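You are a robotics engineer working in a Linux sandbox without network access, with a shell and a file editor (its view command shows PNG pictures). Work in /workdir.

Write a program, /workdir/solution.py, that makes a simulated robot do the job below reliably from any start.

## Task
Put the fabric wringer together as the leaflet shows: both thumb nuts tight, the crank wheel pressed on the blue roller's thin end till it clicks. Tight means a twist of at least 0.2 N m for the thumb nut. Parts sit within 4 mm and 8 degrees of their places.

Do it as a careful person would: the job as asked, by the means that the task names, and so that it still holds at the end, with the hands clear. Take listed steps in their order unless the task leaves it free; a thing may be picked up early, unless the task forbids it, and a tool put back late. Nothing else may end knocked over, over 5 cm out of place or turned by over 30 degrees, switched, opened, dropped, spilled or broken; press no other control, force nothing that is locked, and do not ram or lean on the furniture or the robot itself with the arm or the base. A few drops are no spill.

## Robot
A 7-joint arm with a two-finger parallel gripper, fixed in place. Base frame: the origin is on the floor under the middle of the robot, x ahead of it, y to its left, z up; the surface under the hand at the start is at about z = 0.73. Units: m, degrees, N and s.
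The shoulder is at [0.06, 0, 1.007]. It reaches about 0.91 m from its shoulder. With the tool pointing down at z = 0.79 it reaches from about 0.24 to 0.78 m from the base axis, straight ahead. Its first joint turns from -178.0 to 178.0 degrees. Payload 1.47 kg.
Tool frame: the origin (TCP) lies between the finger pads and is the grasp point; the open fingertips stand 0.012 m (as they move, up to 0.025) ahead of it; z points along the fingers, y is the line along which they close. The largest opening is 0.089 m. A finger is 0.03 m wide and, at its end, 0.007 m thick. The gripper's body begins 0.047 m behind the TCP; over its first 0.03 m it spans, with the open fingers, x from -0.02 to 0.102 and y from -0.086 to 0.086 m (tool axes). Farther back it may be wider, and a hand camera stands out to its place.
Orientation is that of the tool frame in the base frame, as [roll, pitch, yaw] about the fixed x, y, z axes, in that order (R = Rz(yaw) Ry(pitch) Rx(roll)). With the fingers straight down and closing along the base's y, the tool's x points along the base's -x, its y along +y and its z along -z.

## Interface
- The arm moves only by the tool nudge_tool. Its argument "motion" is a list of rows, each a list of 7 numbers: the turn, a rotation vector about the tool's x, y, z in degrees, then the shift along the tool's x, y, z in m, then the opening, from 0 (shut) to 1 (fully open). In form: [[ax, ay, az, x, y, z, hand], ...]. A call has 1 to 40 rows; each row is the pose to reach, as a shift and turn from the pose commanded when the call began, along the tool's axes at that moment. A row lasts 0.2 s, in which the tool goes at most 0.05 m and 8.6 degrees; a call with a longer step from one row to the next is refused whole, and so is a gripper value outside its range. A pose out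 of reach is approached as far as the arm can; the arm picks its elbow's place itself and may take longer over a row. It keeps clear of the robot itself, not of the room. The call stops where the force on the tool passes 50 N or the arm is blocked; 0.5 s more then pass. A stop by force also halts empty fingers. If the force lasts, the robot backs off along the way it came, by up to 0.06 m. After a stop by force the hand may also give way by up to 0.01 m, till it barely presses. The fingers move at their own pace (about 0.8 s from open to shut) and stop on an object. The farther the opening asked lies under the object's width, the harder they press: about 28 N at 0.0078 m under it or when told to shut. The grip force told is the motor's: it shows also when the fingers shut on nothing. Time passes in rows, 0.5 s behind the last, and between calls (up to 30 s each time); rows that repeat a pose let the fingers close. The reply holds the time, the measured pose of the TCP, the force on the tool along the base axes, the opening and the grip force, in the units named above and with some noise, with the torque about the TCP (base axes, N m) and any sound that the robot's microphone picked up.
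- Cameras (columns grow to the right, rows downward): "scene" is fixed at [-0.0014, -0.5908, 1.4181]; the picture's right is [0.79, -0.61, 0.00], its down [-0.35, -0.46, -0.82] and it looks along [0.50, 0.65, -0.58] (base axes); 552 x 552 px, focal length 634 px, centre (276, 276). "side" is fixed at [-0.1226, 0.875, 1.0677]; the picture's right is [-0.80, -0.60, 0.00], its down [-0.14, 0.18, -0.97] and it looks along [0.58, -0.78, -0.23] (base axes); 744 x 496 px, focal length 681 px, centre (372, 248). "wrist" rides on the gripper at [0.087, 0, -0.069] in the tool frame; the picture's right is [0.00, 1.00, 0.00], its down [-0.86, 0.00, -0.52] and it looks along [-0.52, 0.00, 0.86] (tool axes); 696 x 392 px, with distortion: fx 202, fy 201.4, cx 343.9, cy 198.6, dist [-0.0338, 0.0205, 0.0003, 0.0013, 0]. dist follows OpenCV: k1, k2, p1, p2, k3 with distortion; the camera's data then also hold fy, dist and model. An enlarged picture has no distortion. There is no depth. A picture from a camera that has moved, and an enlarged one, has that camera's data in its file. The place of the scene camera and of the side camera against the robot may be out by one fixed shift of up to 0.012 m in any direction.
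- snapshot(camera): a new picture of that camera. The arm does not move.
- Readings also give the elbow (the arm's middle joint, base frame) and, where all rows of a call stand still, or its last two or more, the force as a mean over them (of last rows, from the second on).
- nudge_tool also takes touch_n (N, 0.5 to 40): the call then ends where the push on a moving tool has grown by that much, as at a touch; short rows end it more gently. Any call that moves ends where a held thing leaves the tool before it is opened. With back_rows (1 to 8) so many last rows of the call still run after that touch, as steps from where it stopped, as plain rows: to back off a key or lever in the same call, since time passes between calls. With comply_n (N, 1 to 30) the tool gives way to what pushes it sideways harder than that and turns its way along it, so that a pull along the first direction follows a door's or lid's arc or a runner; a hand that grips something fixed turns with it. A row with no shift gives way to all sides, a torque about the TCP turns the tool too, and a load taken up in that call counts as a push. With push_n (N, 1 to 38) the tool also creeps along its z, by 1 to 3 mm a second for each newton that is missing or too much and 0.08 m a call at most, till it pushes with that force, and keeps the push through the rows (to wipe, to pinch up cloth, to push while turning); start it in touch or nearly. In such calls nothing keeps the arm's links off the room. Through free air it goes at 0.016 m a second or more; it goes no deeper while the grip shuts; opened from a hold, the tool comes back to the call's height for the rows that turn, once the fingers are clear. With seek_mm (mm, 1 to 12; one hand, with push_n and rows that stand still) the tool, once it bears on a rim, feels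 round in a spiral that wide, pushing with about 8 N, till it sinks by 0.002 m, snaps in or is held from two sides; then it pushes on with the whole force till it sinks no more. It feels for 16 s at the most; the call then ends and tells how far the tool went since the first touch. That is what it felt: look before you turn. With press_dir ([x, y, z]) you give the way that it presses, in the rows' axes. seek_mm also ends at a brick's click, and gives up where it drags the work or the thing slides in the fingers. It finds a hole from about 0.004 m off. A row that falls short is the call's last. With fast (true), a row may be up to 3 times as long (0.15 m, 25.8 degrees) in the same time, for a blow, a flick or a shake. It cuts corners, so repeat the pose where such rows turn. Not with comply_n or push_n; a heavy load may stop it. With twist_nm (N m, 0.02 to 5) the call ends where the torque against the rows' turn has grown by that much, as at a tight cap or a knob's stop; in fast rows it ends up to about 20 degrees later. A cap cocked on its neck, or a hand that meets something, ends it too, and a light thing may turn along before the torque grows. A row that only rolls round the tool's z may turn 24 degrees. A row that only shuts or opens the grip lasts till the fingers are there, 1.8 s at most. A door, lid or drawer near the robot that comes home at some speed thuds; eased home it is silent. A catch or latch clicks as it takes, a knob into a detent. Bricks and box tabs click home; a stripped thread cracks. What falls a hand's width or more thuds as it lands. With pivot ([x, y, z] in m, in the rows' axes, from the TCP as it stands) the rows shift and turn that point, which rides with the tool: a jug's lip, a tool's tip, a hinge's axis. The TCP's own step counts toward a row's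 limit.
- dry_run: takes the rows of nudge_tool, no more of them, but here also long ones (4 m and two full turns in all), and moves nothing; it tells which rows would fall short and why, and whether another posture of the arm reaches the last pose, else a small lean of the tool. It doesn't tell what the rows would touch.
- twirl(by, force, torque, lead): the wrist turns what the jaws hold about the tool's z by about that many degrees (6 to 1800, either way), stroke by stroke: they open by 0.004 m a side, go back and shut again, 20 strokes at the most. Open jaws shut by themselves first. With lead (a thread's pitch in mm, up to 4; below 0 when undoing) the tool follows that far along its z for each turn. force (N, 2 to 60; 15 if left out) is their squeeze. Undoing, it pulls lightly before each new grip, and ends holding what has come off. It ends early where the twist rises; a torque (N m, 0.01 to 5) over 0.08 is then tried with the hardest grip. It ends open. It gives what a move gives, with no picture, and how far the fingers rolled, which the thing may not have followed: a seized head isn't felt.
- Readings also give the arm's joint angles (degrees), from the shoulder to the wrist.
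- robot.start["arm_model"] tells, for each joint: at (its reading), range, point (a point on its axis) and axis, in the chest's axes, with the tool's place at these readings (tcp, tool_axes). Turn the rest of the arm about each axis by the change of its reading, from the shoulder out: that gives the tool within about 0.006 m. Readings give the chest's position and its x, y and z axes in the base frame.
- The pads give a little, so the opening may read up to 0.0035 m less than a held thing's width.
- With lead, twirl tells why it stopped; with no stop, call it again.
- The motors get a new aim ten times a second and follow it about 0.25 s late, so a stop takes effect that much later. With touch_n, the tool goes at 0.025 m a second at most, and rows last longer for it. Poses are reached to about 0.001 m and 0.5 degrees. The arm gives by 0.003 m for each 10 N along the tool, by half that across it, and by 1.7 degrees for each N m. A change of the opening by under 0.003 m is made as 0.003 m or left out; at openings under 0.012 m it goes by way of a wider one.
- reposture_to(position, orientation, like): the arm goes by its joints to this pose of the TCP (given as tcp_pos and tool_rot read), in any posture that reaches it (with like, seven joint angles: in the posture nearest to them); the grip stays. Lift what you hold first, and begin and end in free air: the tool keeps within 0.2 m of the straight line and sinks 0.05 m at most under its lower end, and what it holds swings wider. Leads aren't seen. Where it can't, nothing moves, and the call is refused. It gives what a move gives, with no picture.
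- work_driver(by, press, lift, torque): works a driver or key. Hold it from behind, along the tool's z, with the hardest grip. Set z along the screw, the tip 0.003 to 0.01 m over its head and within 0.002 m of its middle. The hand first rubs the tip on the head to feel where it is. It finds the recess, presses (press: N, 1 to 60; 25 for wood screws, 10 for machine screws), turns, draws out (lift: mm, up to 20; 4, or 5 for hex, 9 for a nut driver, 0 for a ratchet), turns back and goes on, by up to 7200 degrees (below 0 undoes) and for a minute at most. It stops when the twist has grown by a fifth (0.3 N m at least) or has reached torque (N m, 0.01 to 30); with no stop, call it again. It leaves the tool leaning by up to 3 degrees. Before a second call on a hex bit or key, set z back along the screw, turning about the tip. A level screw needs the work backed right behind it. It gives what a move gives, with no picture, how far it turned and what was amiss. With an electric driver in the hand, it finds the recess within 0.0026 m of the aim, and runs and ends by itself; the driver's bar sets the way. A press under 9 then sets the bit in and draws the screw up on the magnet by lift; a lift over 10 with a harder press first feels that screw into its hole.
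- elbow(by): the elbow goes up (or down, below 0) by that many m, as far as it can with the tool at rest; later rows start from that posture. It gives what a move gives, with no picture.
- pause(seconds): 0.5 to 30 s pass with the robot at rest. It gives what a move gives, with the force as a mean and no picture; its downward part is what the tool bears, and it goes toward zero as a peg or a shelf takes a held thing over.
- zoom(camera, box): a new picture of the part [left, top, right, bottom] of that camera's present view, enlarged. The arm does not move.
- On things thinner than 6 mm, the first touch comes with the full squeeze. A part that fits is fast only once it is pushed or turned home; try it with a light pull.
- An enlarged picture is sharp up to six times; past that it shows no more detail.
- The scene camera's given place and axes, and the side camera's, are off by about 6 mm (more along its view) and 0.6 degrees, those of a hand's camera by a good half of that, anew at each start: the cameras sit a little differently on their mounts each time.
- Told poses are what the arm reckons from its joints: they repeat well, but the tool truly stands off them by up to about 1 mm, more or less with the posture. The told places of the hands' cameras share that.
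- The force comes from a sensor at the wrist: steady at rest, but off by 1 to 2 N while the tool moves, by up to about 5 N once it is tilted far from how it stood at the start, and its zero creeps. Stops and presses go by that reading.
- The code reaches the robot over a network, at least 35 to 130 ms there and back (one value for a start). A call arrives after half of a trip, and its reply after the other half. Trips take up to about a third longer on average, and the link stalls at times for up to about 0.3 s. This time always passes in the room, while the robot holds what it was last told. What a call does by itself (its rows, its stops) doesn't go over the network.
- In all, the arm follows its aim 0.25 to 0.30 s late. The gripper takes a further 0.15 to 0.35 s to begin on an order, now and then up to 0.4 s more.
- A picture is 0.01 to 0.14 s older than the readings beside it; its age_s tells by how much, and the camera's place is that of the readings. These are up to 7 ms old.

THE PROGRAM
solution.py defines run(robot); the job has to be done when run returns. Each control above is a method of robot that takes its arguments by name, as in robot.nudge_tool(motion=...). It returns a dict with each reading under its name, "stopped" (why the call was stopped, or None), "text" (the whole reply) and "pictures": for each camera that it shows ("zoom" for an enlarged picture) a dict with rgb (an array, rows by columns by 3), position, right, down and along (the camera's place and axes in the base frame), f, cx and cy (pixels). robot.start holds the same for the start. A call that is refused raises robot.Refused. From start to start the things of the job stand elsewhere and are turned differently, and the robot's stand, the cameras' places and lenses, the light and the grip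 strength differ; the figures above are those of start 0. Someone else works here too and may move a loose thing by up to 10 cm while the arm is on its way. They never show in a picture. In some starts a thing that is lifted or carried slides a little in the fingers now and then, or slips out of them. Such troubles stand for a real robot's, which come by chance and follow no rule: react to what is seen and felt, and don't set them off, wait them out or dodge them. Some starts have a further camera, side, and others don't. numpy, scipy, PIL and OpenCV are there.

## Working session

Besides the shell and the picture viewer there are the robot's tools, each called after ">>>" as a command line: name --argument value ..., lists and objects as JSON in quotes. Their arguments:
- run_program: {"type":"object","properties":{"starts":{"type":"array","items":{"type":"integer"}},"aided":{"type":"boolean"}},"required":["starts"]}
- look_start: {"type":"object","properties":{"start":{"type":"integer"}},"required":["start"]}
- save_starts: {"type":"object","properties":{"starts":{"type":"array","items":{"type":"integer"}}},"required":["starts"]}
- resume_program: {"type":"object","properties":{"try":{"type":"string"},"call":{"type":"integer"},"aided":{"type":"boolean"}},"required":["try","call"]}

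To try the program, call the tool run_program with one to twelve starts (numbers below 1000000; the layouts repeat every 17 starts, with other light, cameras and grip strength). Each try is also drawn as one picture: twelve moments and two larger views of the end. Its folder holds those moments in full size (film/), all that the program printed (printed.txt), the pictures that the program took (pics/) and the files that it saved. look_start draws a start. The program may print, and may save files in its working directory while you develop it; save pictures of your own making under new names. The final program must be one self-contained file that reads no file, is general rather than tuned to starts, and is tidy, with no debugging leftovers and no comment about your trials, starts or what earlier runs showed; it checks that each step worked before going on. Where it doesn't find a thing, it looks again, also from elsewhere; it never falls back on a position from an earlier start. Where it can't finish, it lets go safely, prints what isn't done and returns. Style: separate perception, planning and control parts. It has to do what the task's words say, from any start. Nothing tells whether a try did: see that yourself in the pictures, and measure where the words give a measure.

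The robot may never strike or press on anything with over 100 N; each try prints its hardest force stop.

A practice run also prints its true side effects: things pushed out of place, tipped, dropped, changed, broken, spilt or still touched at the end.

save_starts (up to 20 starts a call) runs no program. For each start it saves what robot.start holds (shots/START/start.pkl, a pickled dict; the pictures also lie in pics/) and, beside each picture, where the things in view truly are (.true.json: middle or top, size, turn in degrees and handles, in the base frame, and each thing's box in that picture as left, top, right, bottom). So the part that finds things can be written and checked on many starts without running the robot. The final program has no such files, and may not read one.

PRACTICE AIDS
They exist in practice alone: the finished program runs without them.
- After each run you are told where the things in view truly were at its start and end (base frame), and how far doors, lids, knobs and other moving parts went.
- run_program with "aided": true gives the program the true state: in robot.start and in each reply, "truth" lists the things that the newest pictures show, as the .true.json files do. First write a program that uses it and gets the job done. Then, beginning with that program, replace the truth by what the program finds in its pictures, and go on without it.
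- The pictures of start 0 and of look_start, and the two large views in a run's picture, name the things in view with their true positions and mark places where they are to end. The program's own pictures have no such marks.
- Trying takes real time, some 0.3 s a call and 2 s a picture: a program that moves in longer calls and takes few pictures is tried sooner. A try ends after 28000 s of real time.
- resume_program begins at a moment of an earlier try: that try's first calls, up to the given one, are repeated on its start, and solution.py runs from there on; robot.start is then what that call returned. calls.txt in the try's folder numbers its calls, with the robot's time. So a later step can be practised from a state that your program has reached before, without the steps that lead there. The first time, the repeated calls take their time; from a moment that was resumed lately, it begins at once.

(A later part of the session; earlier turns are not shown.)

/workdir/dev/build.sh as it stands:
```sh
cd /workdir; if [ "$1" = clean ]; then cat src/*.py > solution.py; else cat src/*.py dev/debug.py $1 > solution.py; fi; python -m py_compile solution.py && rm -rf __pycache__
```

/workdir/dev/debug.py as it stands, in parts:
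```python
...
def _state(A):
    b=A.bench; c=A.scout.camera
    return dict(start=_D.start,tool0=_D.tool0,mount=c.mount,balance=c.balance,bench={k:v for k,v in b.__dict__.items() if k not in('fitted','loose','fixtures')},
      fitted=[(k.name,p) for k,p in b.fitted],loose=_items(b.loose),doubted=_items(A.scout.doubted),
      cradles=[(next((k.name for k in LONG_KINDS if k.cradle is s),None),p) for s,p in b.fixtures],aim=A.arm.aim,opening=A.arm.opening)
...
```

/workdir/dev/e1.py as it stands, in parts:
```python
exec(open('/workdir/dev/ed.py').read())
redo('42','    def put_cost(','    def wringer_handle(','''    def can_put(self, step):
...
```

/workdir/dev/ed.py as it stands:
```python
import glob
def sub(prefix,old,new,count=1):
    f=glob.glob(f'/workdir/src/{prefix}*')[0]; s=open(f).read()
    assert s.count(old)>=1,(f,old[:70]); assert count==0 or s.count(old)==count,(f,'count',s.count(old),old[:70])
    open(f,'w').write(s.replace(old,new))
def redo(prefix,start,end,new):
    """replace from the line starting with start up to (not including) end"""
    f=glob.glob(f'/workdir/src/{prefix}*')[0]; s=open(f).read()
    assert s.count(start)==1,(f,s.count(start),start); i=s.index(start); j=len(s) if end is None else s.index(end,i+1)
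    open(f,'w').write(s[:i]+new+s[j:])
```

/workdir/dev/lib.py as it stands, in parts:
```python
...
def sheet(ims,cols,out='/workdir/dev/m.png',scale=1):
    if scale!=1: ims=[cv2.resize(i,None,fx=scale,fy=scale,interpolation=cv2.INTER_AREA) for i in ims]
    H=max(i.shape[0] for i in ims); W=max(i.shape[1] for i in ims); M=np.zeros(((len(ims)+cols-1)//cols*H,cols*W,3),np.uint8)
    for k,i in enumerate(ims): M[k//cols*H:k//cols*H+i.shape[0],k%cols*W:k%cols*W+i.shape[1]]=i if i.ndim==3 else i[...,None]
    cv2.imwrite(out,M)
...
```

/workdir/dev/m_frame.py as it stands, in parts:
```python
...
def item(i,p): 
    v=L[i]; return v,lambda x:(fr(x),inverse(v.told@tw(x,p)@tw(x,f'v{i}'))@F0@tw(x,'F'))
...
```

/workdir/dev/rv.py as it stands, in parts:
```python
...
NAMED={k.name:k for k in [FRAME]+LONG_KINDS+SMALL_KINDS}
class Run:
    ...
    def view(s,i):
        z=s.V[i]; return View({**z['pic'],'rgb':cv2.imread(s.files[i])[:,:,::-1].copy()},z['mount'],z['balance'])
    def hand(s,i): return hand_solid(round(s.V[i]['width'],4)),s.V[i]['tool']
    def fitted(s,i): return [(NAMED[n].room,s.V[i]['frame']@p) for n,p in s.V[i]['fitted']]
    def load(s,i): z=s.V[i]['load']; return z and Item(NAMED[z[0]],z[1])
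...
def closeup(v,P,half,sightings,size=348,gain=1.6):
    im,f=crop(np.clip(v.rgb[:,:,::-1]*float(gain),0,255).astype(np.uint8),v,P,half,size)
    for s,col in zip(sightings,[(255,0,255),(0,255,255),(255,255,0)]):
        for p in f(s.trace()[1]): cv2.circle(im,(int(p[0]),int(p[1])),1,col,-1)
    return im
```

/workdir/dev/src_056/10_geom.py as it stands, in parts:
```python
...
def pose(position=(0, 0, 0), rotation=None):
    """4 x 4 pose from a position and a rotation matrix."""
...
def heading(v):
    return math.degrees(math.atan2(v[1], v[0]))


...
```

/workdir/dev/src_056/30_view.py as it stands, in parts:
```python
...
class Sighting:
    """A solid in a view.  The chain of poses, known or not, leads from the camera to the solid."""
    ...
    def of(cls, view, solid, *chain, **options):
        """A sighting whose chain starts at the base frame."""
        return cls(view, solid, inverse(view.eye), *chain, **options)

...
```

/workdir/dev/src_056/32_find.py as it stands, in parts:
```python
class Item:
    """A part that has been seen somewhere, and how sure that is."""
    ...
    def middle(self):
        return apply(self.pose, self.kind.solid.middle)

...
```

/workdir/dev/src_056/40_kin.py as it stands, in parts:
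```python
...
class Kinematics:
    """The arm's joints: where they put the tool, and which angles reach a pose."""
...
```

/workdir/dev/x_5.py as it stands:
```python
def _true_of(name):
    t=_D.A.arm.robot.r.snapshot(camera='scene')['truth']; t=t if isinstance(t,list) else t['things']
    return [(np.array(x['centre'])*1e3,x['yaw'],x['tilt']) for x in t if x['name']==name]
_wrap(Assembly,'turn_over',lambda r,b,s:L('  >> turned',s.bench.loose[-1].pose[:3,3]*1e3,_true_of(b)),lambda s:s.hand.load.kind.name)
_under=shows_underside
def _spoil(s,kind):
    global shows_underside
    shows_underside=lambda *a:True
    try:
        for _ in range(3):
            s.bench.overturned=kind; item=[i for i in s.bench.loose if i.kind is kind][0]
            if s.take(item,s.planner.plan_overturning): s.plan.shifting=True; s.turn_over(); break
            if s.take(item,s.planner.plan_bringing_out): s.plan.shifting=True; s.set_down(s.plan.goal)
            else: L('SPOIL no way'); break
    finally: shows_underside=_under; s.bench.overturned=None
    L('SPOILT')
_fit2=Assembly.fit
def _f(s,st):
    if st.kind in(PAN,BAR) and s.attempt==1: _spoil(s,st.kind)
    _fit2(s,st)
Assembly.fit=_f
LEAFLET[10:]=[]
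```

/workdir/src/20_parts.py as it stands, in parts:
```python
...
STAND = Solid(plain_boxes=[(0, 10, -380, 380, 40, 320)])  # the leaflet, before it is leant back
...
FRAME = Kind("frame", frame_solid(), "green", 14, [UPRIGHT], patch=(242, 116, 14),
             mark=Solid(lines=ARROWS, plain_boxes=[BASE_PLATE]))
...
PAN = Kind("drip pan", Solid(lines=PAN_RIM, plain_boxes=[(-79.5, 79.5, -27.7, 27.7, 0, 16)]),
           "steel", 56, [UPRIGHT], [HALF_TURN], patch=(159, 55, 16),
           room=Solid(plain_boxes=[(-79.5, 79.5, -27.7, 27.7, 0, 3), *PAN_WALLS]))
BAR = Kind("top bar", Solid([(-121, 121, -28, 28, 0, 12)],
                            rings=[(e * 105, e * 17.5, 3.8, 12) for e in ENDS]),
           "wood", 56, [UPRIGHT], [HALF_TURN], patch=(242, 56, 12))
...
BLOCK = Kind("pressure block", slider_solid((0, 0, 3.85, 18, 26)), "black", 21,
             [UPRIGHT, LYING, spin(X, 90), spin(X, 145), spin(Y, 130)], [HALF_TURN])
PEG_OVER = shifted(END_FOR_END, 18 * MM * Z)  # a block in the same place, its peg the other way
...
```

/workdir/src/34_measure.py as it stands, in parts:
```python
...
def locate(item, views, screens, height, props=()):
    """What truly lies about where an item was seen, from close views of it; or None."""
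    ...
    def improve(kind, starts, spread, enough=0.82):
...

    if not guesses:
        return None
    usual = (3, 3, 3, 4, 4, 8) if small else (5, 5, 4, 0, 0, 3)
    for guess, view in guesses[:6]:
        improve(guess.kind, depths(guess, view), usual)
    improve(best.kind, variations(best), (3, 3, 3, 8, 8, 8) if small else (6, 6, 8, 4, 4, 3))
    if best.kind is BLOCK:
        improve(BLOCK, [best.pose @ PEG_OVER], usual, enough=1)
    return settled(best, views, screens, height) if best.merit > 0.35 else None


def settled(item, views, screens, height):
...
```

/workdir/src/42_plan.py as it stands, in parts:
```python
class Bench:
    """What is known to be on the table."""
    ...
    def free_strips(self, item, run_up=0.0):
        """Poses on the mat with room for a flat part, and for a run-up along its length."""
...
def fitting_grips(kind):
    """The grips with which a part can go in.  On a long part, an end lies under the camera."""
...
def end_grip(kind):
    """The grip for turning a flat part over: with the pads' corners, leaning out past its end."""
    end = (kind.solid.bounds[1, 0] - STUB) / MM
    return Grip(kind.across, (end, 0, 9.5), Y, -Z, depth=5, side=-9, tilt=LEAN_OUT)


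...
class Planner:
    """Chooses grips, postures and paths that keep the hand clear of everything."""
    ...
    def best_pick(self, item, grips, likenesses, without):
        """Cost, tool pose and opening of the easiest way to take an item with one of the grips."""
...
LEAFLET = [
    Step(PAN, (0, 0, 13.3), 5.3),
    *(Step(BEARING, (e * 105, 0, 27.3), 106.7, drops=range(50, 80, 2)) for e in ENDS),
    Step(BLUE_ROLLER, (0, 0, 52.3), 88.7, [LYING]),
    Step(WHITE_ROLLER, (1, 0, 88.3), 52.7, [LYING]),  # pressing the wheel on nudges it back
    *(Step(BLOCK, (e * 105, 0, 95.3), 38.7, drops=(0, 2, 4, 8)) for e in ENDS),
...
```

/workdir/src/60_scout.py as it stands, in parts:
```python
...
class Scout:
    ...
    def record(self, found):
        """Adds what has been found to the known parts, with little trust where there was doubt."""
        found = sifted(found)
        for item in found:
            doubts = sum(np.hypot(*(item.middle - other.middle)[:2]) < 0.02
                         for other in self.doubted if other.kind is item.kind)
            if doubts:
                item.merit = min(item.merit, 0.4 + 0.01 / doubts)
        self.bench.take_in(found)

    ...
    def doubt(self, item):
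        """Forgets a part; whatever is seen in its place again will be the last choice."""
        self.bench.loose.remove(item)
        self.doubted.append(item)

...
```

```bash
cd /workdir && for n in 139 140 142 145; do echo == $n; grep -E "STEP|SPOIL|turned|SETBACK|set_down|floor|drag| ! | pick (drip|top)|confirm (drip|top)" runs/059_start$n/log.txt | grep -vE "STEP (bearing|blue|white|spring) .*1$" | cut -c1-190; done
```

```text
== 139
18 36s   floor -2.1
34 66s  confirm drip pan pic9 [  2.9   1.1 -10.1][0.  0.  0.1] up 1.0 z -12.4 true[ 5.8 -1.6 13.3] tilt0
34 66s SPOIL no way
34 66s SPOILT
34 66s STEP drip pan 1
34 66s SETBACK the hand can't get at it ['_f', '_skip', 'fit', 'put_in', 'fetch']
34 66s STEP drip pan 2
71 131s  confirm drip pan pic21 [-0.  -2.4  1.7][ 3.2 -0.3  0.3] up 1.0 z 1.1 true[ 0.3 -1.2 -0.2] tilt0
71 131s  pick drip pan cost 1.2 tilt 3 0 drop 0 open 72 [-23.  48.  54.  90. -41.  65. -95.]
92 173s   floor 4.1
216 342s STEP pressure block 1
222 350s SETBACK the hand can't get at it ['_f', '_skip', 'fit', 'put_in', 'fetch']
222 350s STEP pressure block 2
250 395s STEP pressure block 1
293 463s SETBACK it isn't where it was seen ['_f', '_skip', 'fit', 'put_in', 'fetch', 'inspect', 'confirm']
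293 463s STEP pressure block 2
336 536s SETBACK it isn't where it was seen ['_f', '_skip', 'fit', 'put_in', 'fetch', 'take', 'approach', 'confirm']
336 536s STEP pressure block 3
379 614s SETBACK it isn't where it was seen ['_f', '_skip', 'fit', 'put_in', 'fetch', 'take', 'approach', 'confirm']
379 614s STEP pressure block 4
422 683s SETBACK the hand can't get at it ['_f', '_skip', 'fit', 'put_in', 'fetch']
422 683s STEP pressure block 5
465 758s SETBACK the hand can't get at it ['_f', '_skip', 'fit', 'put_in', 'fetch']
465 758s STEP pressure block 6
508 832s SETBACK the hand can't get at it ['_f', '_skip', 'fit', 'put_in', 'fetch']
508 832s STEP pressure block 7
644 1025s  confirm top bar pic172 [-0.8 -1.7  0.2][0.  0.  0.2] up 1.0 z 0.0 true[-0.5  1.4  0.9] tilt0
644 1025s  pick top bar cost 0.3 tilt 0 0 drop 0 open 72 [ 44.  54.  59.  84. -48.  70. -26.]
651 1034s  set_down [262.4 403.2 738.1]
667 1058s  confirm top bar pic176 [-0.5  0.3  0. ][ 0.   0.  -0.5] up 1.0 z 0.0 true[-0.5 -0.7  0.9] tilt0
667 1058s  pick top bar cost 4.6 tilt 50 50 drop 0 open 72 [ 78.  74.  13.  26. -28. 118. 156.]
684 1096s   >> turned [424.8 241.1 738.1] [(array([428., 241., 745.]), 166.0, 180)]
684 1096s SPOILT
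684 1096s STEP top bar 1
690 1100s  confirm top bar pic179 [0.8 0.1 0. ][0.  0.  0.7] up 1.0 z 0.0 true[ 2.4 -0.   0.9] tilt180
697 1114s  confirm top bar pic181 [2.  0.1 0. ][-0.  -0.  -0.4] up 1.0 z 0.0 true[0.4 0.3 0.9] tilt180
697 1114s  pick top bar cost 4.2 tilt 50 50 drop 0 open 72 [   4.   69.   24.   41.    2.  112. -145.]
712 1151s   >> turned [309.5 330.9 738.1] [(array([311., 331., 745.]), -75.0, 0)]
718 1156s  confirm top bar pic184 [-1.7  0.5  0. ][0.  0.  0.3] up 1.0 z 0.0 true[1.6 1.9 0.9] tilt0
718 1156s  pick top bar cost 0.4 tilt 0 0 drop 0 open 72 [ 40.   4.  16. 136.  -2.  40. -49.]
== 140
18 37s   floor -1.0
34 69s  confirm drip pan pic9 [ 0.7  1.6 -0.8][0.  0.  0.5] up 1.0 z 0.0 true[-1.1  0.5 -0.9] tilt0
34 69s  pick drip pan cost 0.4 tilt 0 0 drop 0 open 72 [10. 37.  6. 86. -5. 57. 64.]
41 78s  set_down [561.1 207.  739.9]
56 96s  confirm drip pan pic13 [-0.7  1.1 -2.3][ 2.5 -0.2 -0.1] up 1.0 z -2.3 true[-2.1  0.4  1.4] tilt0
56 96s  pick drip pan cost 4.5 tilt 50 50 drop 0 open 72 [-22.  22.  37. 165.  -6. -50. -17.]
71 128s   >> turned [561.1 207.  739.9] [(array([561., 206., 747.]), 149.0, 180)]
71 128s SPOILT
71 128s STEP drip pan 1
77 132s  confirm drip pan pic16 [ 0.8 -0.2  0. ][ 0.   0.  -0.3] up 1.0 z 0.0 true[-0.8 -0.4 -0.9] tilt180
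77 132s  pick drip pan cost 0.9 tilt 0 0 drop 0 open 72 [ -3.  23.  30. 112. -15.  49.  65.]
99 174s   floor 15.7
106 180s  confirm drip pan pic20 [1.6 1.7 0. ][ 0.   0.  -0.2] up 1.0 z 13.3 true[-1.7 -0.5 -1.2] tilt180
106 180s SETBACK it lies upside down ['_f', '_skip', 'fit', 'bed_pan']
106 180s STEP drip pan 2
== 142
18 34s   floor 5.1
28 52s SPOIL no way
28 52s SPOILT
28 52s STEP drip pan 1
34 66s  confirm drip pan pic9 [ 1.3 -1.4  3.4][0.  0.  0.7] up 1.0 z 0.0 true[-0.3 -1.  -0.3] tilt0
34 66s  pick drip pan cost 0.8 tilt 0 0 drop 0 open 72 [-40.  39. -10.  84.   7.  58.  38.]
55 109s   floor 3.9
187 289s STEP pressure block 1
217 328s STEP pressure block 1
311 448s  confirm top bar pic64 [ 1.3  1.4 -0.5][0.  0.  0.1] up 1.0 z 0.0 true[ 0.2 -0.5 -0.3] tilt0
311 448s  pick top bar cost 3.9 tilt 50 50 drop 0 open 72 [ 57.  43.  -5.  86. -25.  93. 150.]
325 483s   >> turned [ 362.8 -137.3  739.3] [(array([ 364., -139.,  753.]), 105.0, 174)]
325 483s SPOILT
325 483s STEP top bar 1
331 488s  confirm top bar pic67 [2.5 1.8 8.6][ 5.  -3.3 -0.1] up 0.99 z 8.6 true[-0.6  0.  -0.9] tilt174
338 505s  confirm top bar pic69 [ 1.4  0.1 -0.3][0.  0.  0.1] up 0.99 z 8.4 true[-1.1  1.3 -0.7] tilt174
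338 505s  pick top bar cost 4.5 tilt 47 47 drop 0 open 72 [ -44.   36.   -8.   92.   24.   96. -168.]
353 544s   >> turned [ 362.8 -137.3  739.3] [(array([ 362., -138.,  753.]), 106.0, 6)]
359 549s  confirm top bar pic72 [0.4 0.5 8.4][ 5.3 -3.3  0.4] up 0.99 z 8.4 true[-0.7 -0.7 -0.7] tilt6
365 556s  confirm top bar pic74 [ 0.  -0.2  0.1][-0.  -0.  -0.1] up 0.99 z 8.4 true[-0.6 -0.6 -0.7] tilt6
365 556s  pick top bar cost 0.4 tilt 6 0 drop 0 open 72 [-13. -17. -16. 158.  -6.  33.  50.]
== 145
18 35s   floor 4.3
28 54s SPOIL no way
28 54s SPOILT
28 54s STEP drip pan 1
34 68s  confirm drip pan pic9 [ 2.7 -1.6  2.5][0.  0.  0.4] up 1.0 z 0.0 true[ 2.4 -2.  -0.1] tilt0
34 68s  pick drip pan cost 0.8 tilt 0 0 drop 0 open 72 [ 21.  24. -12. 108.   6.  49.  50.]
55 113s   floor 7.5
62 119s  confirm drip pan pic13 [ 2.3 -0.4  0.5][ 0.   0.  -0.9] up 1.0 z 13.3 true[0.5 0.4 2.6] tilt2
66 131s   floor 7.1
72 152s   floor 4.4
194 330s STEP pressure block 1
226 374s STEP pressure block 1
308 493s  set_down [308.1 313.5 739.1]
317 508s SETBACK it has slid in the fingers ['_f', '_skip', 'fit', 'put_in', 'line_up', 'aim_at', 'sight', 'watch_load']
317 508s STEP spring 2
355 559s  confirm top bar pic69 [-0.3 -0.5  0. ][0. 0. 0.] up 1.0 z 0.0 true[ 0.2  1.2 -0.1] tilt0
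355 559s  pick top bar cost 0.2 tilt 0 0 drop 0 open 72 [ 49.  21.  38. 118. -18.  47. -38.]
362 568s  set_down [441.4 148.7 739.1]
376 595s  confirm top bar pic73 [0.9 0.  0. ][ 0.   0.  -0.6] up 1.0 z 0.0 true[-0.3 -0.5 -0.1] tilt0
376 595s  pick top bar cost 4.5 tilt 50 50 drop 0 open 72 [  -6.   71.   33.   39.   -9.  116. -149.]
392 630s   >> turned [383.2 160.4 739.1] [(array([385., 159., 745.]), 164.0, 180)]
392 630s SPOILT
392 630s STEP top bar 1
398 635s  confirm top bar pic76 [ 1.  -0.6  0. ][ 0.   0.  -1.3] up 1.0 z 0.0 true[ 1.  -0.5 -0.1] tilt180
405 648s  confirm top bar pic78 [1.4 0.2 0. ][0.  0.  0.1] up 1.0 z 0.0 true[-0.5 -0.4 -0.1] tilt180
405 648s  pick top bar cost 4.4 tilt 50 50 drop 0 open 72 [ -15.   57.   33.   69.   -3.  105. -147.]
421 688s   >> turned [383.2 160.4 739.1] [(array([385., 160., 745.]), 165.0, 0)]
427 693s  confirm top bar pic81 [1.1 0.2 0. ][ 0.   0.  -0.3] up 1.0 z 0.0 true[ 0.8 -0.3 -0.1] tilt0
427 693s  pick top bar cost 0.3 tilt 0 0 drop 0 open 72 [ 11.  -5.  13. 146.   2.  39.  37.]
```

```bash
cd /workdir && grep -E "survey" runs/059_start139/log.txt | head -3; awk '$1>=28 && $1<=36' runs/059_start139/log.txt | cut -c1-200; echo; awk '$1>=216 && $1<=600' runs/059_start139/log.txt | grep -vE "  (feel|load|frame|ease|push) " | cut -c1-200
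```

```text
28 54s survey pan88 block87 bar85 spring84 spring84 roller83 block75 roller74 bearing68 bearing68
65 122s survey spring88 spring87 block86 bar85 block85 roller83 bearing82 bearing82 roller74 pan41
281 444s survey spring89 spring86 bar85 block46
28 54s survey pan88 block87 bar85 spring84 spring84 roller83 block75 roller74 bearing68 bearing68
34 66s   locate ('drip pan', 0.85)
34 66s  confirm drip pan pic9 [  2.9   1.1 -10.1][0.  0.  0.1] up 1.0 z -12.4 true[ 5.8 -1.6 13.3] tilt0
34 66s SPOIL no way
34 66s SPOILT
34 66s STEP drip pan 1
34 66s SETBACK the hand can't get at it ['_f', '_skip', 'fit', 'put_in', 'fetch']
34 66s STEP drip pan 2

216 342s  fitted white roller 0.86 None pic48:0.86/0.63 true[2.7 0.7 0.4] tilt90
216 342s STEP pressure block 1
222 350s   locate ('pressure block', 0.93)
222 350s  confirm pressure block pic50 [ 2.9  5.4 17.3][  0.4 178.6  -0.6] up -1.0 z 17.0 true[2.7 1.1 9.9] tilt0
222 350s SETBACK the hand can't get at it ['_f', '_skip', 'fit', 'put_in', 'fetch']
222 350s STEP pressure block 2
228 368s   locate ('pressure block', 0.96)
228 368s  confirm pressure block pic52 [-4.   2.7  0. ][0.1 0.3 0.5] up 1.0 z 0.0 true[2.  0.5 0.9] tilt0
228 368s  pick pressure block cost 0.8 tilt 0 0 drop 2 open 37 [-10.  -5.  42. 144.   4.  40. -87.]
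250 395s  fitted pressure block 0.9 None pic56:0.90/0.90 true[ 0.9 -2.  -0.1] tilt4
250 395s STEP pressure block 1
281 444s survey spring89 spring86 bar85 block46
287 456s in wringer block46[  39.9 -242.2   10.9]true[ 25.2 100.5   2.4] tilt0
287 456s  inspect pressure block
293 463s   locate None
293 463s SETBACK it isn't where it was seen ['_f', '_skip', 'fit', 'put_in', 'fetch', 'inspect', 'confirm']
293 463s STEP pressure block 2
324 513s survey spring88 spring87 bar85 block44
330 526s in wringer block44[-250.5 -242.    12.3]true[ 233.5 -101.8    1. ] tilt0
336 536s   locate None
336 536s SETBACK it isn't where it was seen ['_f', '_skip', 'fit', 'put_in', 'fetch', 'take', 'approach', 'confirm']
336 536s STEP pressure block 3
367 592s survey spring89 spring88 bar85 block43
373 604s in wringer block43[ 303.8 -249.3   12.3]true[-159.2  289.4    0.9] tilt0
379 614s   locate None
379 614s SETBACK it isn't where it was seen ['_f', '_skip', 'fit', 'put_in', 'fetch', 'take', 'approach', 'confirm']
379 614s STEP pressure block 4
410 666s survey spring87 bar85 spring81 block43
416 677s in wringer block44[-34.6  20.5  74.5]true[  86.7 -113.9   33.8] tilt4
416 677s  inspect pressure block
422 683s   locate ('pressure block', 0.62)
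422 683s  confirm pressure block pic112 [ 9.2 -4.8  1.4][-1.4  0.1  0.1] up 0.0 z 65.8 true[  90.9 -116.1   43. ] tilt4
422 683s SETBACK the hand can't get at it ['_f', '_skip', 'fit', 'put_in', 'fetch']
422 683s STEP pressure block 5
453 739s survey spring87 bar85 spring83 block41
459 751s in wringer block43[47.1 30.  74. ]true[ 21.5 -63.8  34.3] tilt4
459 751s  inspect pressure block
465 758s   locate ('pressure block', 0.6)
465 758s  confirm pressure block pic126 [-0.3 18.6 19.6][-175.2   -0.2   -0.6] up 0.0 z 74.8 true[ 40.8 -71.2  34. ] tilt4
465 758s SETBACK the hand can't get at it ['_f', '_skip', 'fit', 'put_in', 'fetch']
465 758s STEP pressure block 6
496 815s survey spring88 spring87 bar85 block41
502 826s in wringer block43[48.5 28.9 75.7]true[ 21.3 -62.1  32.6] tilt4
502 826s  inspect pressure block
508 832s   locate ('pressure block', 0.55)
508 832s  confirm pressure block pic140 [-4.9 -4.8 21.1][  8.4 137.9 -24.4] up 0.0 z 74.8 true[ 19.8 -52.5  34. ] tilt4
508 832s SETBACK the hand can't get at it ['_f', '_skip', 'fit', 'put_in', 'fetch']
508 832s STEP pressure block 7
539 889s survey spring89 spring87 bar85 block41
545 900s in wringer block41[  -8.4 -149.5   11.8]true[-4.6  0.4  1.4] tilt0
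551 907s   locate ('pressure block', 0.95)
551 907s  confirm pressure block pic154 [3.9 6.1 0.5][0.3 0.9 1.7] up 1.0 z 0.0 true[2.6 0.9 0.9] tilt0
551 907s  pick pressure block cost 2.1 tilt 15 15 drop 2 open 37 [ -6.  -5.  62. 149.   1.  19.  17.]
576 935s  fitted pressure block 0.84 None pic158:0.84/0.61 true[ 2.4  1.1 -1.3] tilt1
576 935s STEP spring 1
582 945s   locate ('spring', 0.98)
582 945s  confirm spring pic160 [-2.5  0.9 -0.6][-0.1  0.4  0. ] up 1.0 z 0.0 true[2.5 1.9 0.9] tilt0
582 945s  pick spring cost 0.4 tilt 0 0 drop 5 open 30 [  0.  19.  68. 128. -24.  48.  14.]
```

```bash
cd /workdir && cat > dev/u5.py <<'E'
exec(open('/workdir/dev/rv.py').read())
R=Run('059_start139'); z=R.V[49]
blocks=[Item(NAMED[n],p,m) for n,p,m in z['loose'] if n=='pressure block']
it=min(blocks,key=lambda i:np.linalg.norm(i.middle-R.V[50]['tool'][:3,3]))
vs=[R.view(49),R.view(50)]; sc=[[R.hand(j),(FRAME.solid,R.V[j]['frame']),*R.fitted(j)] for j in(49,50)]
_r=refine
def refine(i,*a,**k):
    r=_r(i,*a,**k)
    if len(a[0])==2: print('  ',round(i.pose[2,2],2),round(r.pose[2,2],2),round((r.middle[2]-z['height'])*1e3,1),round(r.merit,3))
    return r
s=locate(it,vs,sc,z['height']); print(s.pose[2,2],s.merit)
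sheet([closeup(v,it.middle,.03,[Sighting.of(v,BLOCK.solid,s.pose)] if k else [],gain=2.2) for k in(0,1) for v in vs],4,'/tmp/m.png',.8)
E
OMP_NUM_THREADS=1 python3 dev/u5.py
```

```text
   0.0 0.0 14.3 0.5
   0.0 0.01 6.7 0.572
   0.0 0.02 10.8 0.546
   0.0 0.01 19.1 0.456
   0.0 -0.05 27.8 0.508
   1.0 1.0 13.7 0.555
   1.0 1.0 2.3 0.53
   1.0 1.0 10.1 0.536
   1.0 1.0 18.2 0.475
   1.0 1.0 26.2 0.473
   1.0 1.0 9.7 0.705
   1.0 1.0 2.8 0.441
   1.0 1.0 9.6 0.7
   1.0 1.0 14.5 0.574
   1.0 1.0 20.6 0.495
   -0.82 -0.83 15.3 0.519
   -0.82 -0.83 3.2 0.537
   -0.82 -0.86 11.0 0.505
   -0.82 -0.82 21.2 0.414
   -0.82 -0.85 28.5 0.466
   1.0 1.0 13.9 0.489
   1.0 1.0 8.1 0.509
   1.0 1.0 8.2 0.521
   1.0 1.0 18.9 0.5
   1.0 1.0 27.3 0.448
   0.0 0.03 10.0 0.493
   0.0 0.01 2.0 0.518
   0.0 -0.05 8.0 0.493
   0.0 -0.02 16.4 0.43
   0.0 0.01 24.6 0.413
   1.0 1.0 11.8 0.493
   1.0 1.0 14.1 0.759
   1.0 1.0 7.5 0.631
   1.0 1.0 9.3 0.618
   1.0 1.0 9.3 0.727
   1.0 1.0 9.5 0.523
   1.0 1.0 11.1 0.477
   1.0 1.0 14.2 0.757
   1.0 1.0 7.7 0.622
   1.0 1.0 8.9 0.655
   1.0 1.0 9.4 0.741
   1.0 1.0 9.3 0.524
   1.0 1.0 7.0 0.514
   1.0 1.0 8.7 0.481
   1.0 0.99 10.8 0.395
   1.0 1.0 13.1 0.408
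   1.0 0.99 11.7 0.473
   1.0 1.0 10.7 0.424
   1.0 1.0 7.1 0.507
   1.0 1.0 8.7 0.441
   1.0 0.99 10.7 0.407
   1.0 1.0 13.0 0.386
   1.0 0.99 11.3 0.475
   1.0 1.0 10.6 0.423
   -1.0 -1.0 5.6 0.934
   -1.0 -1.0 4.0 0.906
-0.9999999999999999 0.9342646174538676
```

View /tmp/m.png

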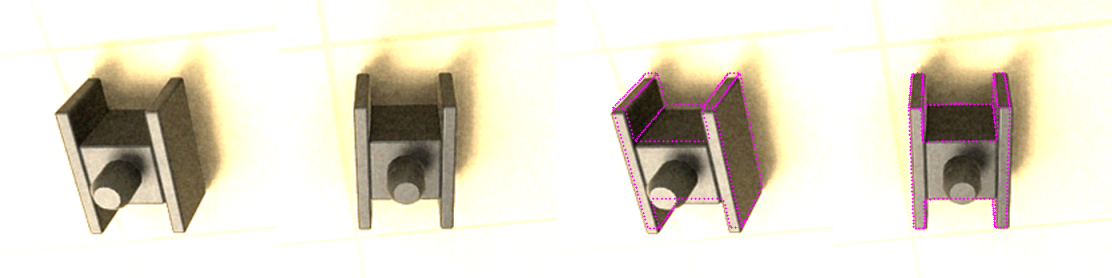

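```bash
cd /workdir && python3 - <<'E'
exec(open('dev/ed.py').read())
sub('34','''        improve(BLOCK, [best.pose @ PEG_OVER], usual, enough=1)
''','''        improve(BLOCK, [best.pose @ PEG_OVER], usual, enough=1)
        if best.pose[2, 2] < -0.95:  # it wouldn't balance on its peg
            best.pose = best.pose @ PEG_OVER
''')
sub('60','''            if doubts:
                item.merit = min(item.merit, 0.4 + 0.01 / doubts)
''','''            if doubts:
                item.merit = 0.4 + (item.merit - 0.4) * 0.2 / doubts
''')
sub('60','''"""Forgets a part; whatever is seen in its place again will be the last choice."""''','''"""Forgets a part; whatever is seen in its place again will be trusted less."""''')
s=open('dev/debug.py').read()
s=s.replace("if k not in('fitted','loose','fixtures')}","if k not in('fitted','loose','fixtures','overturned')}")
open('dev/debug.py','w').write(s)
s=open('dev/x_5.py').read()
s=s.replace("LEAFLET[10:]=[]\n","").replace("    if st.kind in(PAN,BAR) and s.attempt==1: _spoil(s,st.kind)\n","    if LEAFLET.index(st)>0: return\n    if st.kind in(PAN,BAR) and s.attempt==1: _spoil(s,st.kind)\n")
open('dev/x_5.py','w').write(s)
E
OMP_NUM_THREADS=1 python3 dev/u5.py | tail -2; bash dev/build.sh dev/x_5.py
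```

```text
   1.0 1.0 13.0 0.968
0.9999999999999999 0.9342646174538676
```

>>> run_program --starts '[140,141,142,145]' --aided true

```text
start 140: the program ran to its end; ended at 364 s after 192 calls; force stops 0; side effects: none; picture: runs/060_start140/film.png
truly, at the start (base frame, m): wringer frame middle [0.485, 0.43, 0.819], turned -46.0 degrees; drip pan middle [0.67, 0.151, 0.747], turned -46.0 degrees; blue drive roller middle [0.273, 0.636, 0.764], turned -136.0 degrees; white roller middle [0.318, 0.693, 0.764], turned -136.0 degrees; top bar middle [0.194, 0.574, 0.745], turned -46.0 degrees; brass bearing middle [0.409, 0.375, 0.748], turned -96.0 degrees; pressure block middle [0.413, 0.183, 0.752], turned 32.0 degrees; red spring middle [0.271, 0.358, 0.749], turned 29.0 degrees; guide rod middle [0.711, 0.232, 0.757], turned 44.0 degrees; brass bearing middle [0.262, 0.426, 0.748], turned 163.0 degrees; pressure block middle [0.421, 0.323, 0.752], turned -38.0 degrees; red spring middle [0.375, 0.256, 0.749], turned 40.0 degrees; guide rod middle [0.745, 0.265, 0.757], turned 44.0 degrees; thumb nut middle [0.449, 0.211, 0.746], turned 82.0 degrees; thumb nut middle [0.464, 0.28, 0.746], turned -124.0 degrees; crank wheel middle [0.626, 0.053, 0.767], turned -46.0 degrees
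truly, at the end (base frame, m): wringer frame middle [0.485, 0.43, 0.819], turned -46.0 degrees; drip pan middle [0.485, 0.431, 0.76], turned 134.0 degrees; blue drive roller middle [0.273, 0.636, 0.764], turned -136.0 degrees; white roller middle [0.318, 0.693, 0.764], turned -136.0 degrees; top bar middle [0.194, 0.574, 0.745], turned -46.0 degrees; brass bearing middle [0.409, 0.375, 0.748], turned -96.0 degrees; pressure block middle [0.413, 0.183, 0.752], turned 32.0 degrees; red spring middle [0.271, 0.358, 0.749], turned 29.0 degrees; guide rod middle [0.711, 0.232, 0.757], turned 44.0 degrees; brass bearing middle [0.262, 0.426, 0.748], turned 163.0 degrees; pressure block middle [0.421, 0.323, 0.752], turned -38.0 degrees; red spring middle [0.375, 0.256, 0.749], turned 40.0 degrees; guide rod middle [0.745, 0.265, 0.757], turned 44.0 degrees; thumb nut middle [0.449, 0.211, 0.746], turned 82.0 degrees; thumb nut middle [0.464, 0.28, 0.746], turned -124.0 degrees; crank wheel middle [0.626, 0.053, 0.767], turned -46.0 degrees
drip pan: it lies upside down
Not fitted: bearing, bearing, blue roller, white roller, pressure block, pressure block, spring, spring, top bar, thumb nut, thumb nut, guide rod, guide rod, crank wheel
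real 403 cpu 51

start 141: the program ran to its end; ended at 141 s after 79 calls; force stops 0; side effects: none; picture: runs/060_start141/film.png
truly, at the start (base frame, m): wringer frame middle [0.488, -0.03, 0.819], turned -90.0 degrees; drip pan middle [0.428, -0.36, 0.747], turned -90.0 degrees; blue drive roller middle [0.478, 0.265, 0.764], turned -180.0 degrees; white roller middle [0.55, 0.275, 0.764], turned -180.0 degrees; top bar middle [0.378, 0.275, 0.745], turned -90.0 degrees; brass bearing middle [0.278, 0.068, 0.748], turned 123.0 degrees; pressure block middle [0.273, -0.161, 0.752], turned -105.0 degrees; red spring middle [0.281, 0.0, 0.749], turned 75.0 degrees; guide rod middle [0.513, -0.33, 0.757], turned 0.0 degrees; brass bearing middle [0.336, 0.041, 0.748], turned 101.0 degrees; pressure block middle [0.383, 0.062, 0.752], turned 172.0 degrees; red spring middle [0.366, 0.105, 0.749], turned 17.0 degrees; guide rod middle [0.561, -0.33, 0.757], turned 0.0 degrees; thumb nut middle [0.267, -0.081, 0.746], turned -122.0 degrees; thumb nut middle [0.373, -0.132, 0.746], turned 55.0 degrees; crank wheel middle [0.328, -0.4, 0.767], turned -90.0 degrees
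truly, at the end (base frame, m): wringer frame middle [0.488, -0.03, 0.819], turned -90.0 degrees; drip pan middle [0.488, -0.031, 0.76], turned -89.0 degrees; blue drive roller middle [0.478, 0.265, 0.764], turned -180.0 degrees; white roller middle [0.55, 0.275, 0.764], turned -180.0 degrees; top bar middle [0.378, 0.275, 0.745], turned -90.0 degrees; brass bearing middle [0.278, 0.068, 0.748], turned 123.0 degrees; pressure block middle [0.273, -0.161, 0.752], turned -105.0 degrees; red spring middle [0.281, 0.0, 0.749], turned 75.0 degrees; guide rod middle [0.513, -0.33, 0.757], turned 0.0 degrees; brass bearing middle [0.336, 0.041, 0.748], turned 101.0 degrees; pressure block middle [0.383, 0.062, 0.752], turned 172.0 degrees; red spring middle [0.366, 0.105, 0.749], turned 17.0 degrees; guide rod middle [0.561, -0.33, 0.757], turned 0.0 degrees; thumb nut middle [0.267, -0.081, 0.746], turned -122.0 degrees; thumb nut middle [0.373, -0.132, 0.746], turned 55.0 degrees; crank wheel middle [0.328, -0.4, 0.767], turned -90.0 degrees
drip pan: the part left the fingers
Not fitted: bearing, bearing, blue roller, white roller, pressure block, pressure block, spring, spring, top bar, thumb nut, thumb nut, guide rod, guide rod, crank wheel
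real 130 cpu 20

start 142: the program ran to its end; ended at 367 s after 202 calls; force stops 0; side effects: none; picture: runs/060_start142/film.png
truly, at the start (base frame, m): wringer frame middle [0.543, -0.153, 0.819], turned -89.0 degrees; drip pan middle [0.486, -0.484, 0.747], turned -89.0 degrees; blue drive roller middle [0.53, 0.142, 0.764], turned -179.0 degrees; white roller middle [0.602, 0.152, 0.764], turned -179.0 degrees; top bar middle [0.43, 0.151, 0.745], turned -89.0 degrees; brass bearing middle [0.427, -0.189, 0.748], turned 89.0 degrees; pressure block middle [0.439, -0.125, 0.752], turned 39.0 degrees; red spring middle [0.393, -0.067, 0.749], turned -129.0 degrees; guide rod middle [0.571, -0.453, 0.757], turned 1.0 degrees; brass bearing middle [0.332, -0.007, 0.748], turned -7.0 degrees; pressure block middle [0.427, -0.288, 0.752], turned 140.0 degrees; red spring middle [0.352, -0.283, 0.749], turned 28.0 degrees; guide rod middle [0.619, -0.453, 0.757], turned 1.0 degrees; thumb nut middle [0.323, -0.205, 0.746], turned 52.0 degrees; thumb nut middle [0.416, -0.239, 0.746], turned 6.0 degrees; crank wheel middle [0.387, -0.525, 0.767], turned -89.0 degrees
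truly, at the end (base frame, m): wringer frame middle [0.543, -0.153, 0.819], turned -89.0 degrees; drip pan middle [0.543, -0.154, 0.76], turned 91.0 degrees; blue drive roller middle [0.53, 0.142, 0.764], turned -179.0 degrees; white roller middle [0.602, 0.152, 0.764], turned -179.0 degrees; top bar middle [0.43, 0.151, 0.745], turned -89.0 degrees; brass bearing middle [0.427, -0.189, 0.748], turned 89.0 degrees; pressure block middle [0.439, -0.125, 0.752], turned 39.0 degrees; red spring middle [0.393, -0.067, 0.749], turned -129.0 degrees; guide rod middle [0.571, -0.453, 0.757], turned 1.0 degrees; brass bearing middle [0.332, -0.007, 0.748], turned -7.0 degrees; pressure block middle [0.427, -0.288, 0.752], turned 140.0 degrees; red spring middle [0.352, -0.283, 0.749], turned 28.0 degrees; guide rod middle [0.619, -0.453, 0.757], turned 1.0 degrees; thumb nut middle [0.323, -0.205, 0.746], turned 52.0 degrees; thumb nut middle [0.416, -0.239, 0.746], turned 6.0 degrees; crank wheel middle [0.367, -0.574, 0.767], turned -60.0 degrees
drip pan: it lies upside down
Not fitted: bearing, bearing, blue roller, white roller, pressure block, pressure block, spring, spring, top bar, thumb nut, thumb nut, guide rod, guide rod, crank wheel
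real 398 cpu 53

start 145: the program ran to its end; ended at 566 s after 296 calls; force stops 0; side effects: none; picture: runs/060_start145/film.png
truly, at the start (base frame, m): wringer frame middle [0.421, 0.355, 0.819], turned -44.0 degrees; drip pan middle [0.615, 0.082, 0.747], turned -44.0 degrees; blue drive roller middle [0.202, 0.553, 0.764], turned -134.0 degrees; white roller middle [0.245, 0.612, 0.764], turned -134.0 degrees; top bar middle [0.125, 0.489, 0.745], turned -44.0 degrees; brass bearing middle [0.425, 0.19, 0.748], turned 28.0 degrees; pressure block middle [0.486, 0.204, 0.752], turned -31.0 degrees; red spring middle [0.309, 0.314, 0.749], turned 108.0 degrees; guide rod middle [0.653, 0.163, 0.757], turned 46.0 degrees; brass bearing middle [0.265, 0.232, 0.748], turned -44.0 degrees; pressure block middle [0.292, 0.168, 0.752], turned 25.0 degrees; red spring middle [0.324, 0.141, 0.749], turned -152.0 degrees; guide rod middle [0.687, 0.198, 0.757], turned 46.0 degrees; thumb nut middle [0.464, 0.096, 0.746], turned -44.0 degrees; thumb nut middle [0.509, 0.053, 0.746], turned -44.0 degrees; crank wheel middle [0.574, -0.018, 0.767], turned -44.0 degrees
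truly, at the end (base frame, m): wringer frame middle [0.421, 0.355, 0.819], turned -44.0 degrees; drip pan middle [0.421, 0.355, 0.76], turned -44.0 degrees; blue drive roller middle [0.202, 0.553, 0.764], turned -134.0 degrees; white roller middle [0.245, 0.612, 0.764], turned -134.0 degrees; top bar middle [0.125, 0.489, 0.745], turned -44.0 degrees; brass bearing middle [0.425, 0.19, 0.748], turned 28.0 degrees; pressure block middle [0.486, 0.204, 0.752], turned -31.0 degrees; red spring middle [0.309, 0.314, 0.749], turned 108.0 degrees; guide rod middle [0.653, 0.163, 0.757], turned 46.0 degrees; brass bearing middle [0.265, 0.232, 0.748], turned -44.0 degrees; pressure block middle [0.292, 0.168, 0.752], turned 25.0 degrees; red spring middle [0.324, 0.141, 0.749], turned -152.0 degrees; guide rod middle [0.687, 0.198, 0.757], turned 46.0 degrees; thumb nut middle [0.464, 0.096, 0.746], turned -44.0 degrees; thumb nut middle [0.509, 0.053, 0.746], turned -44.0 degrees; crank wheel middle [0.524, 0.001, 0.767], turned -45.0 degrees
drip pan: it lies upside down
drip pan: the hand can't get at it
drip pan: it is nowhere to be seen
drip pan: it is nowhere to be seen
drip pan: it is nowhere to be seen
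drip pan: it is nowhere to be seen
drip pan: it is nowhere to be seen
drip pan: it is nowhere to be seen
Not fitted: drip pan, bearing, bearing, blue roller, white roller, pressure block, pressure block, spring, spring, top bar, thumb nut, thumb nut, guide rod, guide rod, crank wheel
real 569 cpu 138
```

```bash
cd /workdir && for n in 141 142 145; do echo == $n; grep -E "STEP|SPOIL|turned|SETBACK|set_down|floor|drag| ! | pick (drip|top)|confirm (drip|top)|survey|reposture" runs/060_start$n/log.txt | head -26 | cut -c1-190; done
```

```text
== 141
1 3s   reposture True [-47.6 -22.6  -1.2 122.1  -0.4  65.4   0.4]
18 36s   floor 5.3
28 55s survey bar94 pan94 wheel93 nut89 spring87 block86 roller86 bearing84 roller81 nut80 block80 spring73 bearing70 rod64 rod63
34 71s  confirm drip pan pic9 [ 0.  -0.5  3.3][0.  0.  0.5] up 1.0 z 0.0 true[-0.8  0.2 -0.1] tilt0
34 71s  pick drip pan cost 0.1 tilt 0 0 drop 0 open 72 [-52.  16.  10. 119.  -3.  45.  49.]
41 80s  set_down [ 390.5 -257.7  739.1]
43 82s   ! nudge_tool stopped in row 6: the held thing left the tool; the commanded pose is now the measured one
43 82s SETBACK the part left the fingers ['_f', '_spoil', 'set_down', 'travel', 'move', 'move', 'follow', '_halt']
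43 82s STEP drip pan 2
46 85s survey pan96 bar94 nut88 nut88 wheel87 roller86 roller81 bearing80 bearing74 block73 spring67 spring67 block66 rod64 rod63
52 94s  confirm drip pan pic13 [2.1 0.2 3.7][0.  0.  0.5] up 1.0 z 0.0 true[-0.8 -1.5 -0.1] tilt0
52 94s  pick drip pan cost 0.7 tilt 0 0 drop 0 open 72 [-49.  13.   7. 124.  -2.  43.  42.]
73 135s   floor 4.1
== 142
1 4s   reposture True [ -5.2 -22.4  -0.5 121.9  -0.4  65.5   0.4]
18 35s   floor 5.2
28 54s survey bar94 nut91 pan90 wheel86 roller85 block83 block81 bearing79 nut79 roller75 spring75 spring69 bearing68 rod63 rod61
34 68s  confirm drip pan pic9 [ 1.3 -1.2  3.3][0.  0.  0.8] up 1.0 z 0.0 true[-0.2 -0.9 -0.3] tilt0
34 68s  pick drip pan cost 0.3 tilt 0 0 drop 0 open 72 [-40.  39.  -9.  84.   7.  58.  38.]
41 77s  set_down [ 387.1 -393.7  739.3]
56 99s  confirm drip pan pic13 [0.7 0.5 0. ][ 0.   0.  -0.3] up 1.0 z 0.0 true[ 0.7 -1.4 -0.3] tilt0
56 99s  pick drip pan cost 4.6 tilt 50 50 drop 0 open 72 [-26.  15. -37. 169. -25. -49.  11.]
71 129s   >> turned [ 452.1 -385.3  739.3] [(array([ 450., -385.,  747.]), -180.0, 180)]
71 129s SPOILT
71 129s STEP drip pan 1
77 133s  confirm drip pan pic16 [-4.3 -0.3  0. ][ 0.   0.  -0.3] up 1.0 z 0.0 true[ 2.2  0.6 -0.3] tilt180
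77 133s  pick drip pan cost 0.7 tilt 0 0 drop 0 open 72 [-63.  22.  19. 111. -10.  48. -39.]
98 176s   floor 18.8
104 181s  confirm drip pan pic20 [3.7 0.6 0.1][ 0.   0.  -0.6] up 1.0 z 13.3 true[0.6 0.3 2.4] tilt178
104 181s SETBACK it lies upside down ['_f', '_skip', 'fit', 'bed_pan']
104 181s STEP drip pan 2
110 192s  confirm drip pan pic22 [-6.8  1.5  3.2][ 5.  -2.   0.6] up 1.0 z 16.5 true[-0.2 -6.8 -0.8] tilt178
117 208s  confirm drip pan pic24 [ 5.9 -0.8 -3.4][-5.   2.1  0.3] up 1.0 z 13.3 true[-0.4 -0.4  2.4] tilt178
117 208s  pick drip pan cost 3.2 tilt 0 0 drop 0 open 72 [-48.  12.  33. 126. -11.  40.  82.]
124 217s  set_down [ 387.1 -393.7  739.3]
139 238s  confirm drip pan pic28 [-1.2  1.2  0. ][-0. -0. -0.] up 1.0 z 0.0 true[-0.1  0.4 -0.3] tilt180
145 255s  confirm drip pan pic30 [-0.2  0.5  0. ][-0.   0.   0.1] up 1.0 z 0.0 true[ 0.1  1.  -0.3] tilt180
145 255s  pick drip pan cost 4.6 tilt 50 50 drop 0 open 72 [  22.  -48.  -95.  156. -143.   26.   94.]
161 293s   >> turned [ 452.1 -385.3  739.3] [(array([ 461., -385.,  747.]), 0.0, 0)]
167 303s  confirm drip pan pic33 [ 8.6 -1.6  0. ][ 0.   0.  -0.4] up 1.0 z 0.0 true[ 0.2  1.8 -0.3] tilt0
== 145
1 3s   reposture True [ 75.5 -22.5   2.  122.1   0.9  65.5  -0.8]
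18 35s   floor 4.4
28 55s survey bar95 pan95 wheel94 nut87 spring87 nut86 roller85 block80 spring78 block78 bearing78 bearing73 roller73 rod61 rod58
34 70s  confirm drip pan pic9 [ 1.2 -1.7  2.5][0.  0.  0.5] up 1.0 z 0.0 true[ 1.  -0.9 -0.1] tilt0
34 70s  pick drip pan cost 0.6 tilt 0 0 drop 0 open 72 [ 21.  24. -13. 108.   7.  49.  50.]
41 78s  set_down [360.  169.  739.1]
57 105s  confirm drip pan pic13 [2.  0.6 0. ][0.  0.  0.7] up 1.0 z 0.0 true[-0.6  0.4 -0.1] tilt0
57 105s  pick drip pan cost 4.1 tilt 50 50 drop 0 open 72 [  -4.   18.   -6.  126.   39.   77. -154.]
73 137s   >> turned [613.6  80.8 739.1] [(array([613.,  82., 747.]), -45.0, 180)]
73 137s SPOILT
73 137s STEP drip pan 1
79 142s  confirm drip pan pic16 [-2.9 -0.3  0. ][ 0.   0.  -0.6] up 1.0 z 0.0 true[ 1.7 -0.6 -0.1] tilt180
79 142s  pick drip pan cost 0.8 tilt 0 0 drop 0 open 72 [ 47.  30. -42. 107.  25.  53.  38.]
100 182s   floor 16.6
107 188s  confirm drip pan pic20 [0.4 0.7 0.6][-0.   0.  -0.1] up 1.0 z 13.3 true[ 0.2  0.1 -0.4] tilt180
107 188s SETBACK it lies upside down ['_f', '_skip', 'fit', 'bed_pan']
107 188s STEP drip pan 2
107 188s SETBACK the hand can't get at it ['_f', '_skip', 'fit', 'put_in', 'fetch']
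107 188s STEP drip pan 3
138 254s survey bar95 wheel94 nut91 nut91 spring89 spring88 block85 roller85 bearing81 block80 bearing78 roller73 rod61 rod58
138 254s SETBACK it is nowhere to be seen ['_f', '_skip', 'fit', 'put_in', 'fetch']
138 254s STEP drip pan 4
169 315s survey bar95 wheel94 nut91 nut90 spring88 spring87 block85 roller85 bearing82 block81 bearing78 roller73 rod61 rod58
169 315s SETBACK it is nowhere to be seen ['_f', '_skip', 'fit', 'put_in', 'fetch']
169 315s STEP drip pan 5
200 378s survey bar95 wheel94 nut91 nut90 spring88 spring86 roller85 block82 bearing81 block81 bearing79 roller73 rod61 rod58
```

```bash
cd /workdir && cat > dev/u6.py <<'E'
exec(open('/workdir/dev/rv.py').read())
for n in (142,145):
    R=Run(f'060_start{n}'); last=None
    for i,z in enumerate(R.V):
        w=[t for t in z['truth'] or [] if t['name']=='crank wheel']
        if w and (last is None or np.abs(np.array(w[0]['centre'])-last).max()>.002):
            last=np.array(w[0]['centre']); print(n,i,z['n'],z['by'],last,w[0]['yaw'],'known',[p[:2,3] for k,p,m in z['loose'] if k=='crank wheel'],'prev seen',prev if i and 'prev' in dir() else '')
        if w: prev=(i,z['n'])
S=pickle.load(open('/workdir/runs/060_start145/states.pkl','rb'))[107]
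b=Bench(0); b.__dict__.update(S['bench']); b.loose=[Item(NAMED[n],p,m) for n,p,m in S['loose']]; b.fixtures=[(NAMED[n].cradle if n else STAND,p) for n,p in S['cradles']]
P=Planner(Kinematics(S['start']),b,np.array([.087,0,-.069])); it=[i for i in b.loose if i.kind is PAN][0]
st=b.free_strips(it); print(len(st),[(s[:2,3].round(2).tolist(),round(heading(s[:3,0])),round(P.best_pick(Item(PAN,s),[end_grip(PAN)],PAN.likenesses,it)[0],1)) for s in st])
print(P.best_pick(it,fitting_grips(PAN),PAN.likenesses,it)[0])
E
OMP_NUM_THREADS=1 python3 dev/u6.py; grep -E " ! " runs/060_start14[25]/log.txt
```

```text
142 0 2 look_around [ 0.39 -0.53  0.77] -89.0 known [] prev seen 
142 32 164 confirm [ 0.37 -0.57  0.77] -60.0 known [array([ 0.38, -0.53])] prev seen (31, 151)
145 0 2 look_around [ 0.57 -0.02  0.77] -44.0 known [] prev seen 
145 8 31 confirm [0.52 0.   0.77] -45.0 known [array([ 0.57, -0.02])] prev seen (7, 28)Traceback (most recent call last):
  File "/workdir/dev/u6.py", line 10, in <module>
    b=Bench(0); b.__dict__.update(S['bench']); b.loose=[Item(NAMED[n],p,m) for n,p,m in S['loose']]; b.fixtures=[(NAMED[n].cradle if n else STAND,p) for n,p in S['cradles']]
                                  ~^^^^^^^^^
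TypeError: byte indices must be integers or slices, not str
```

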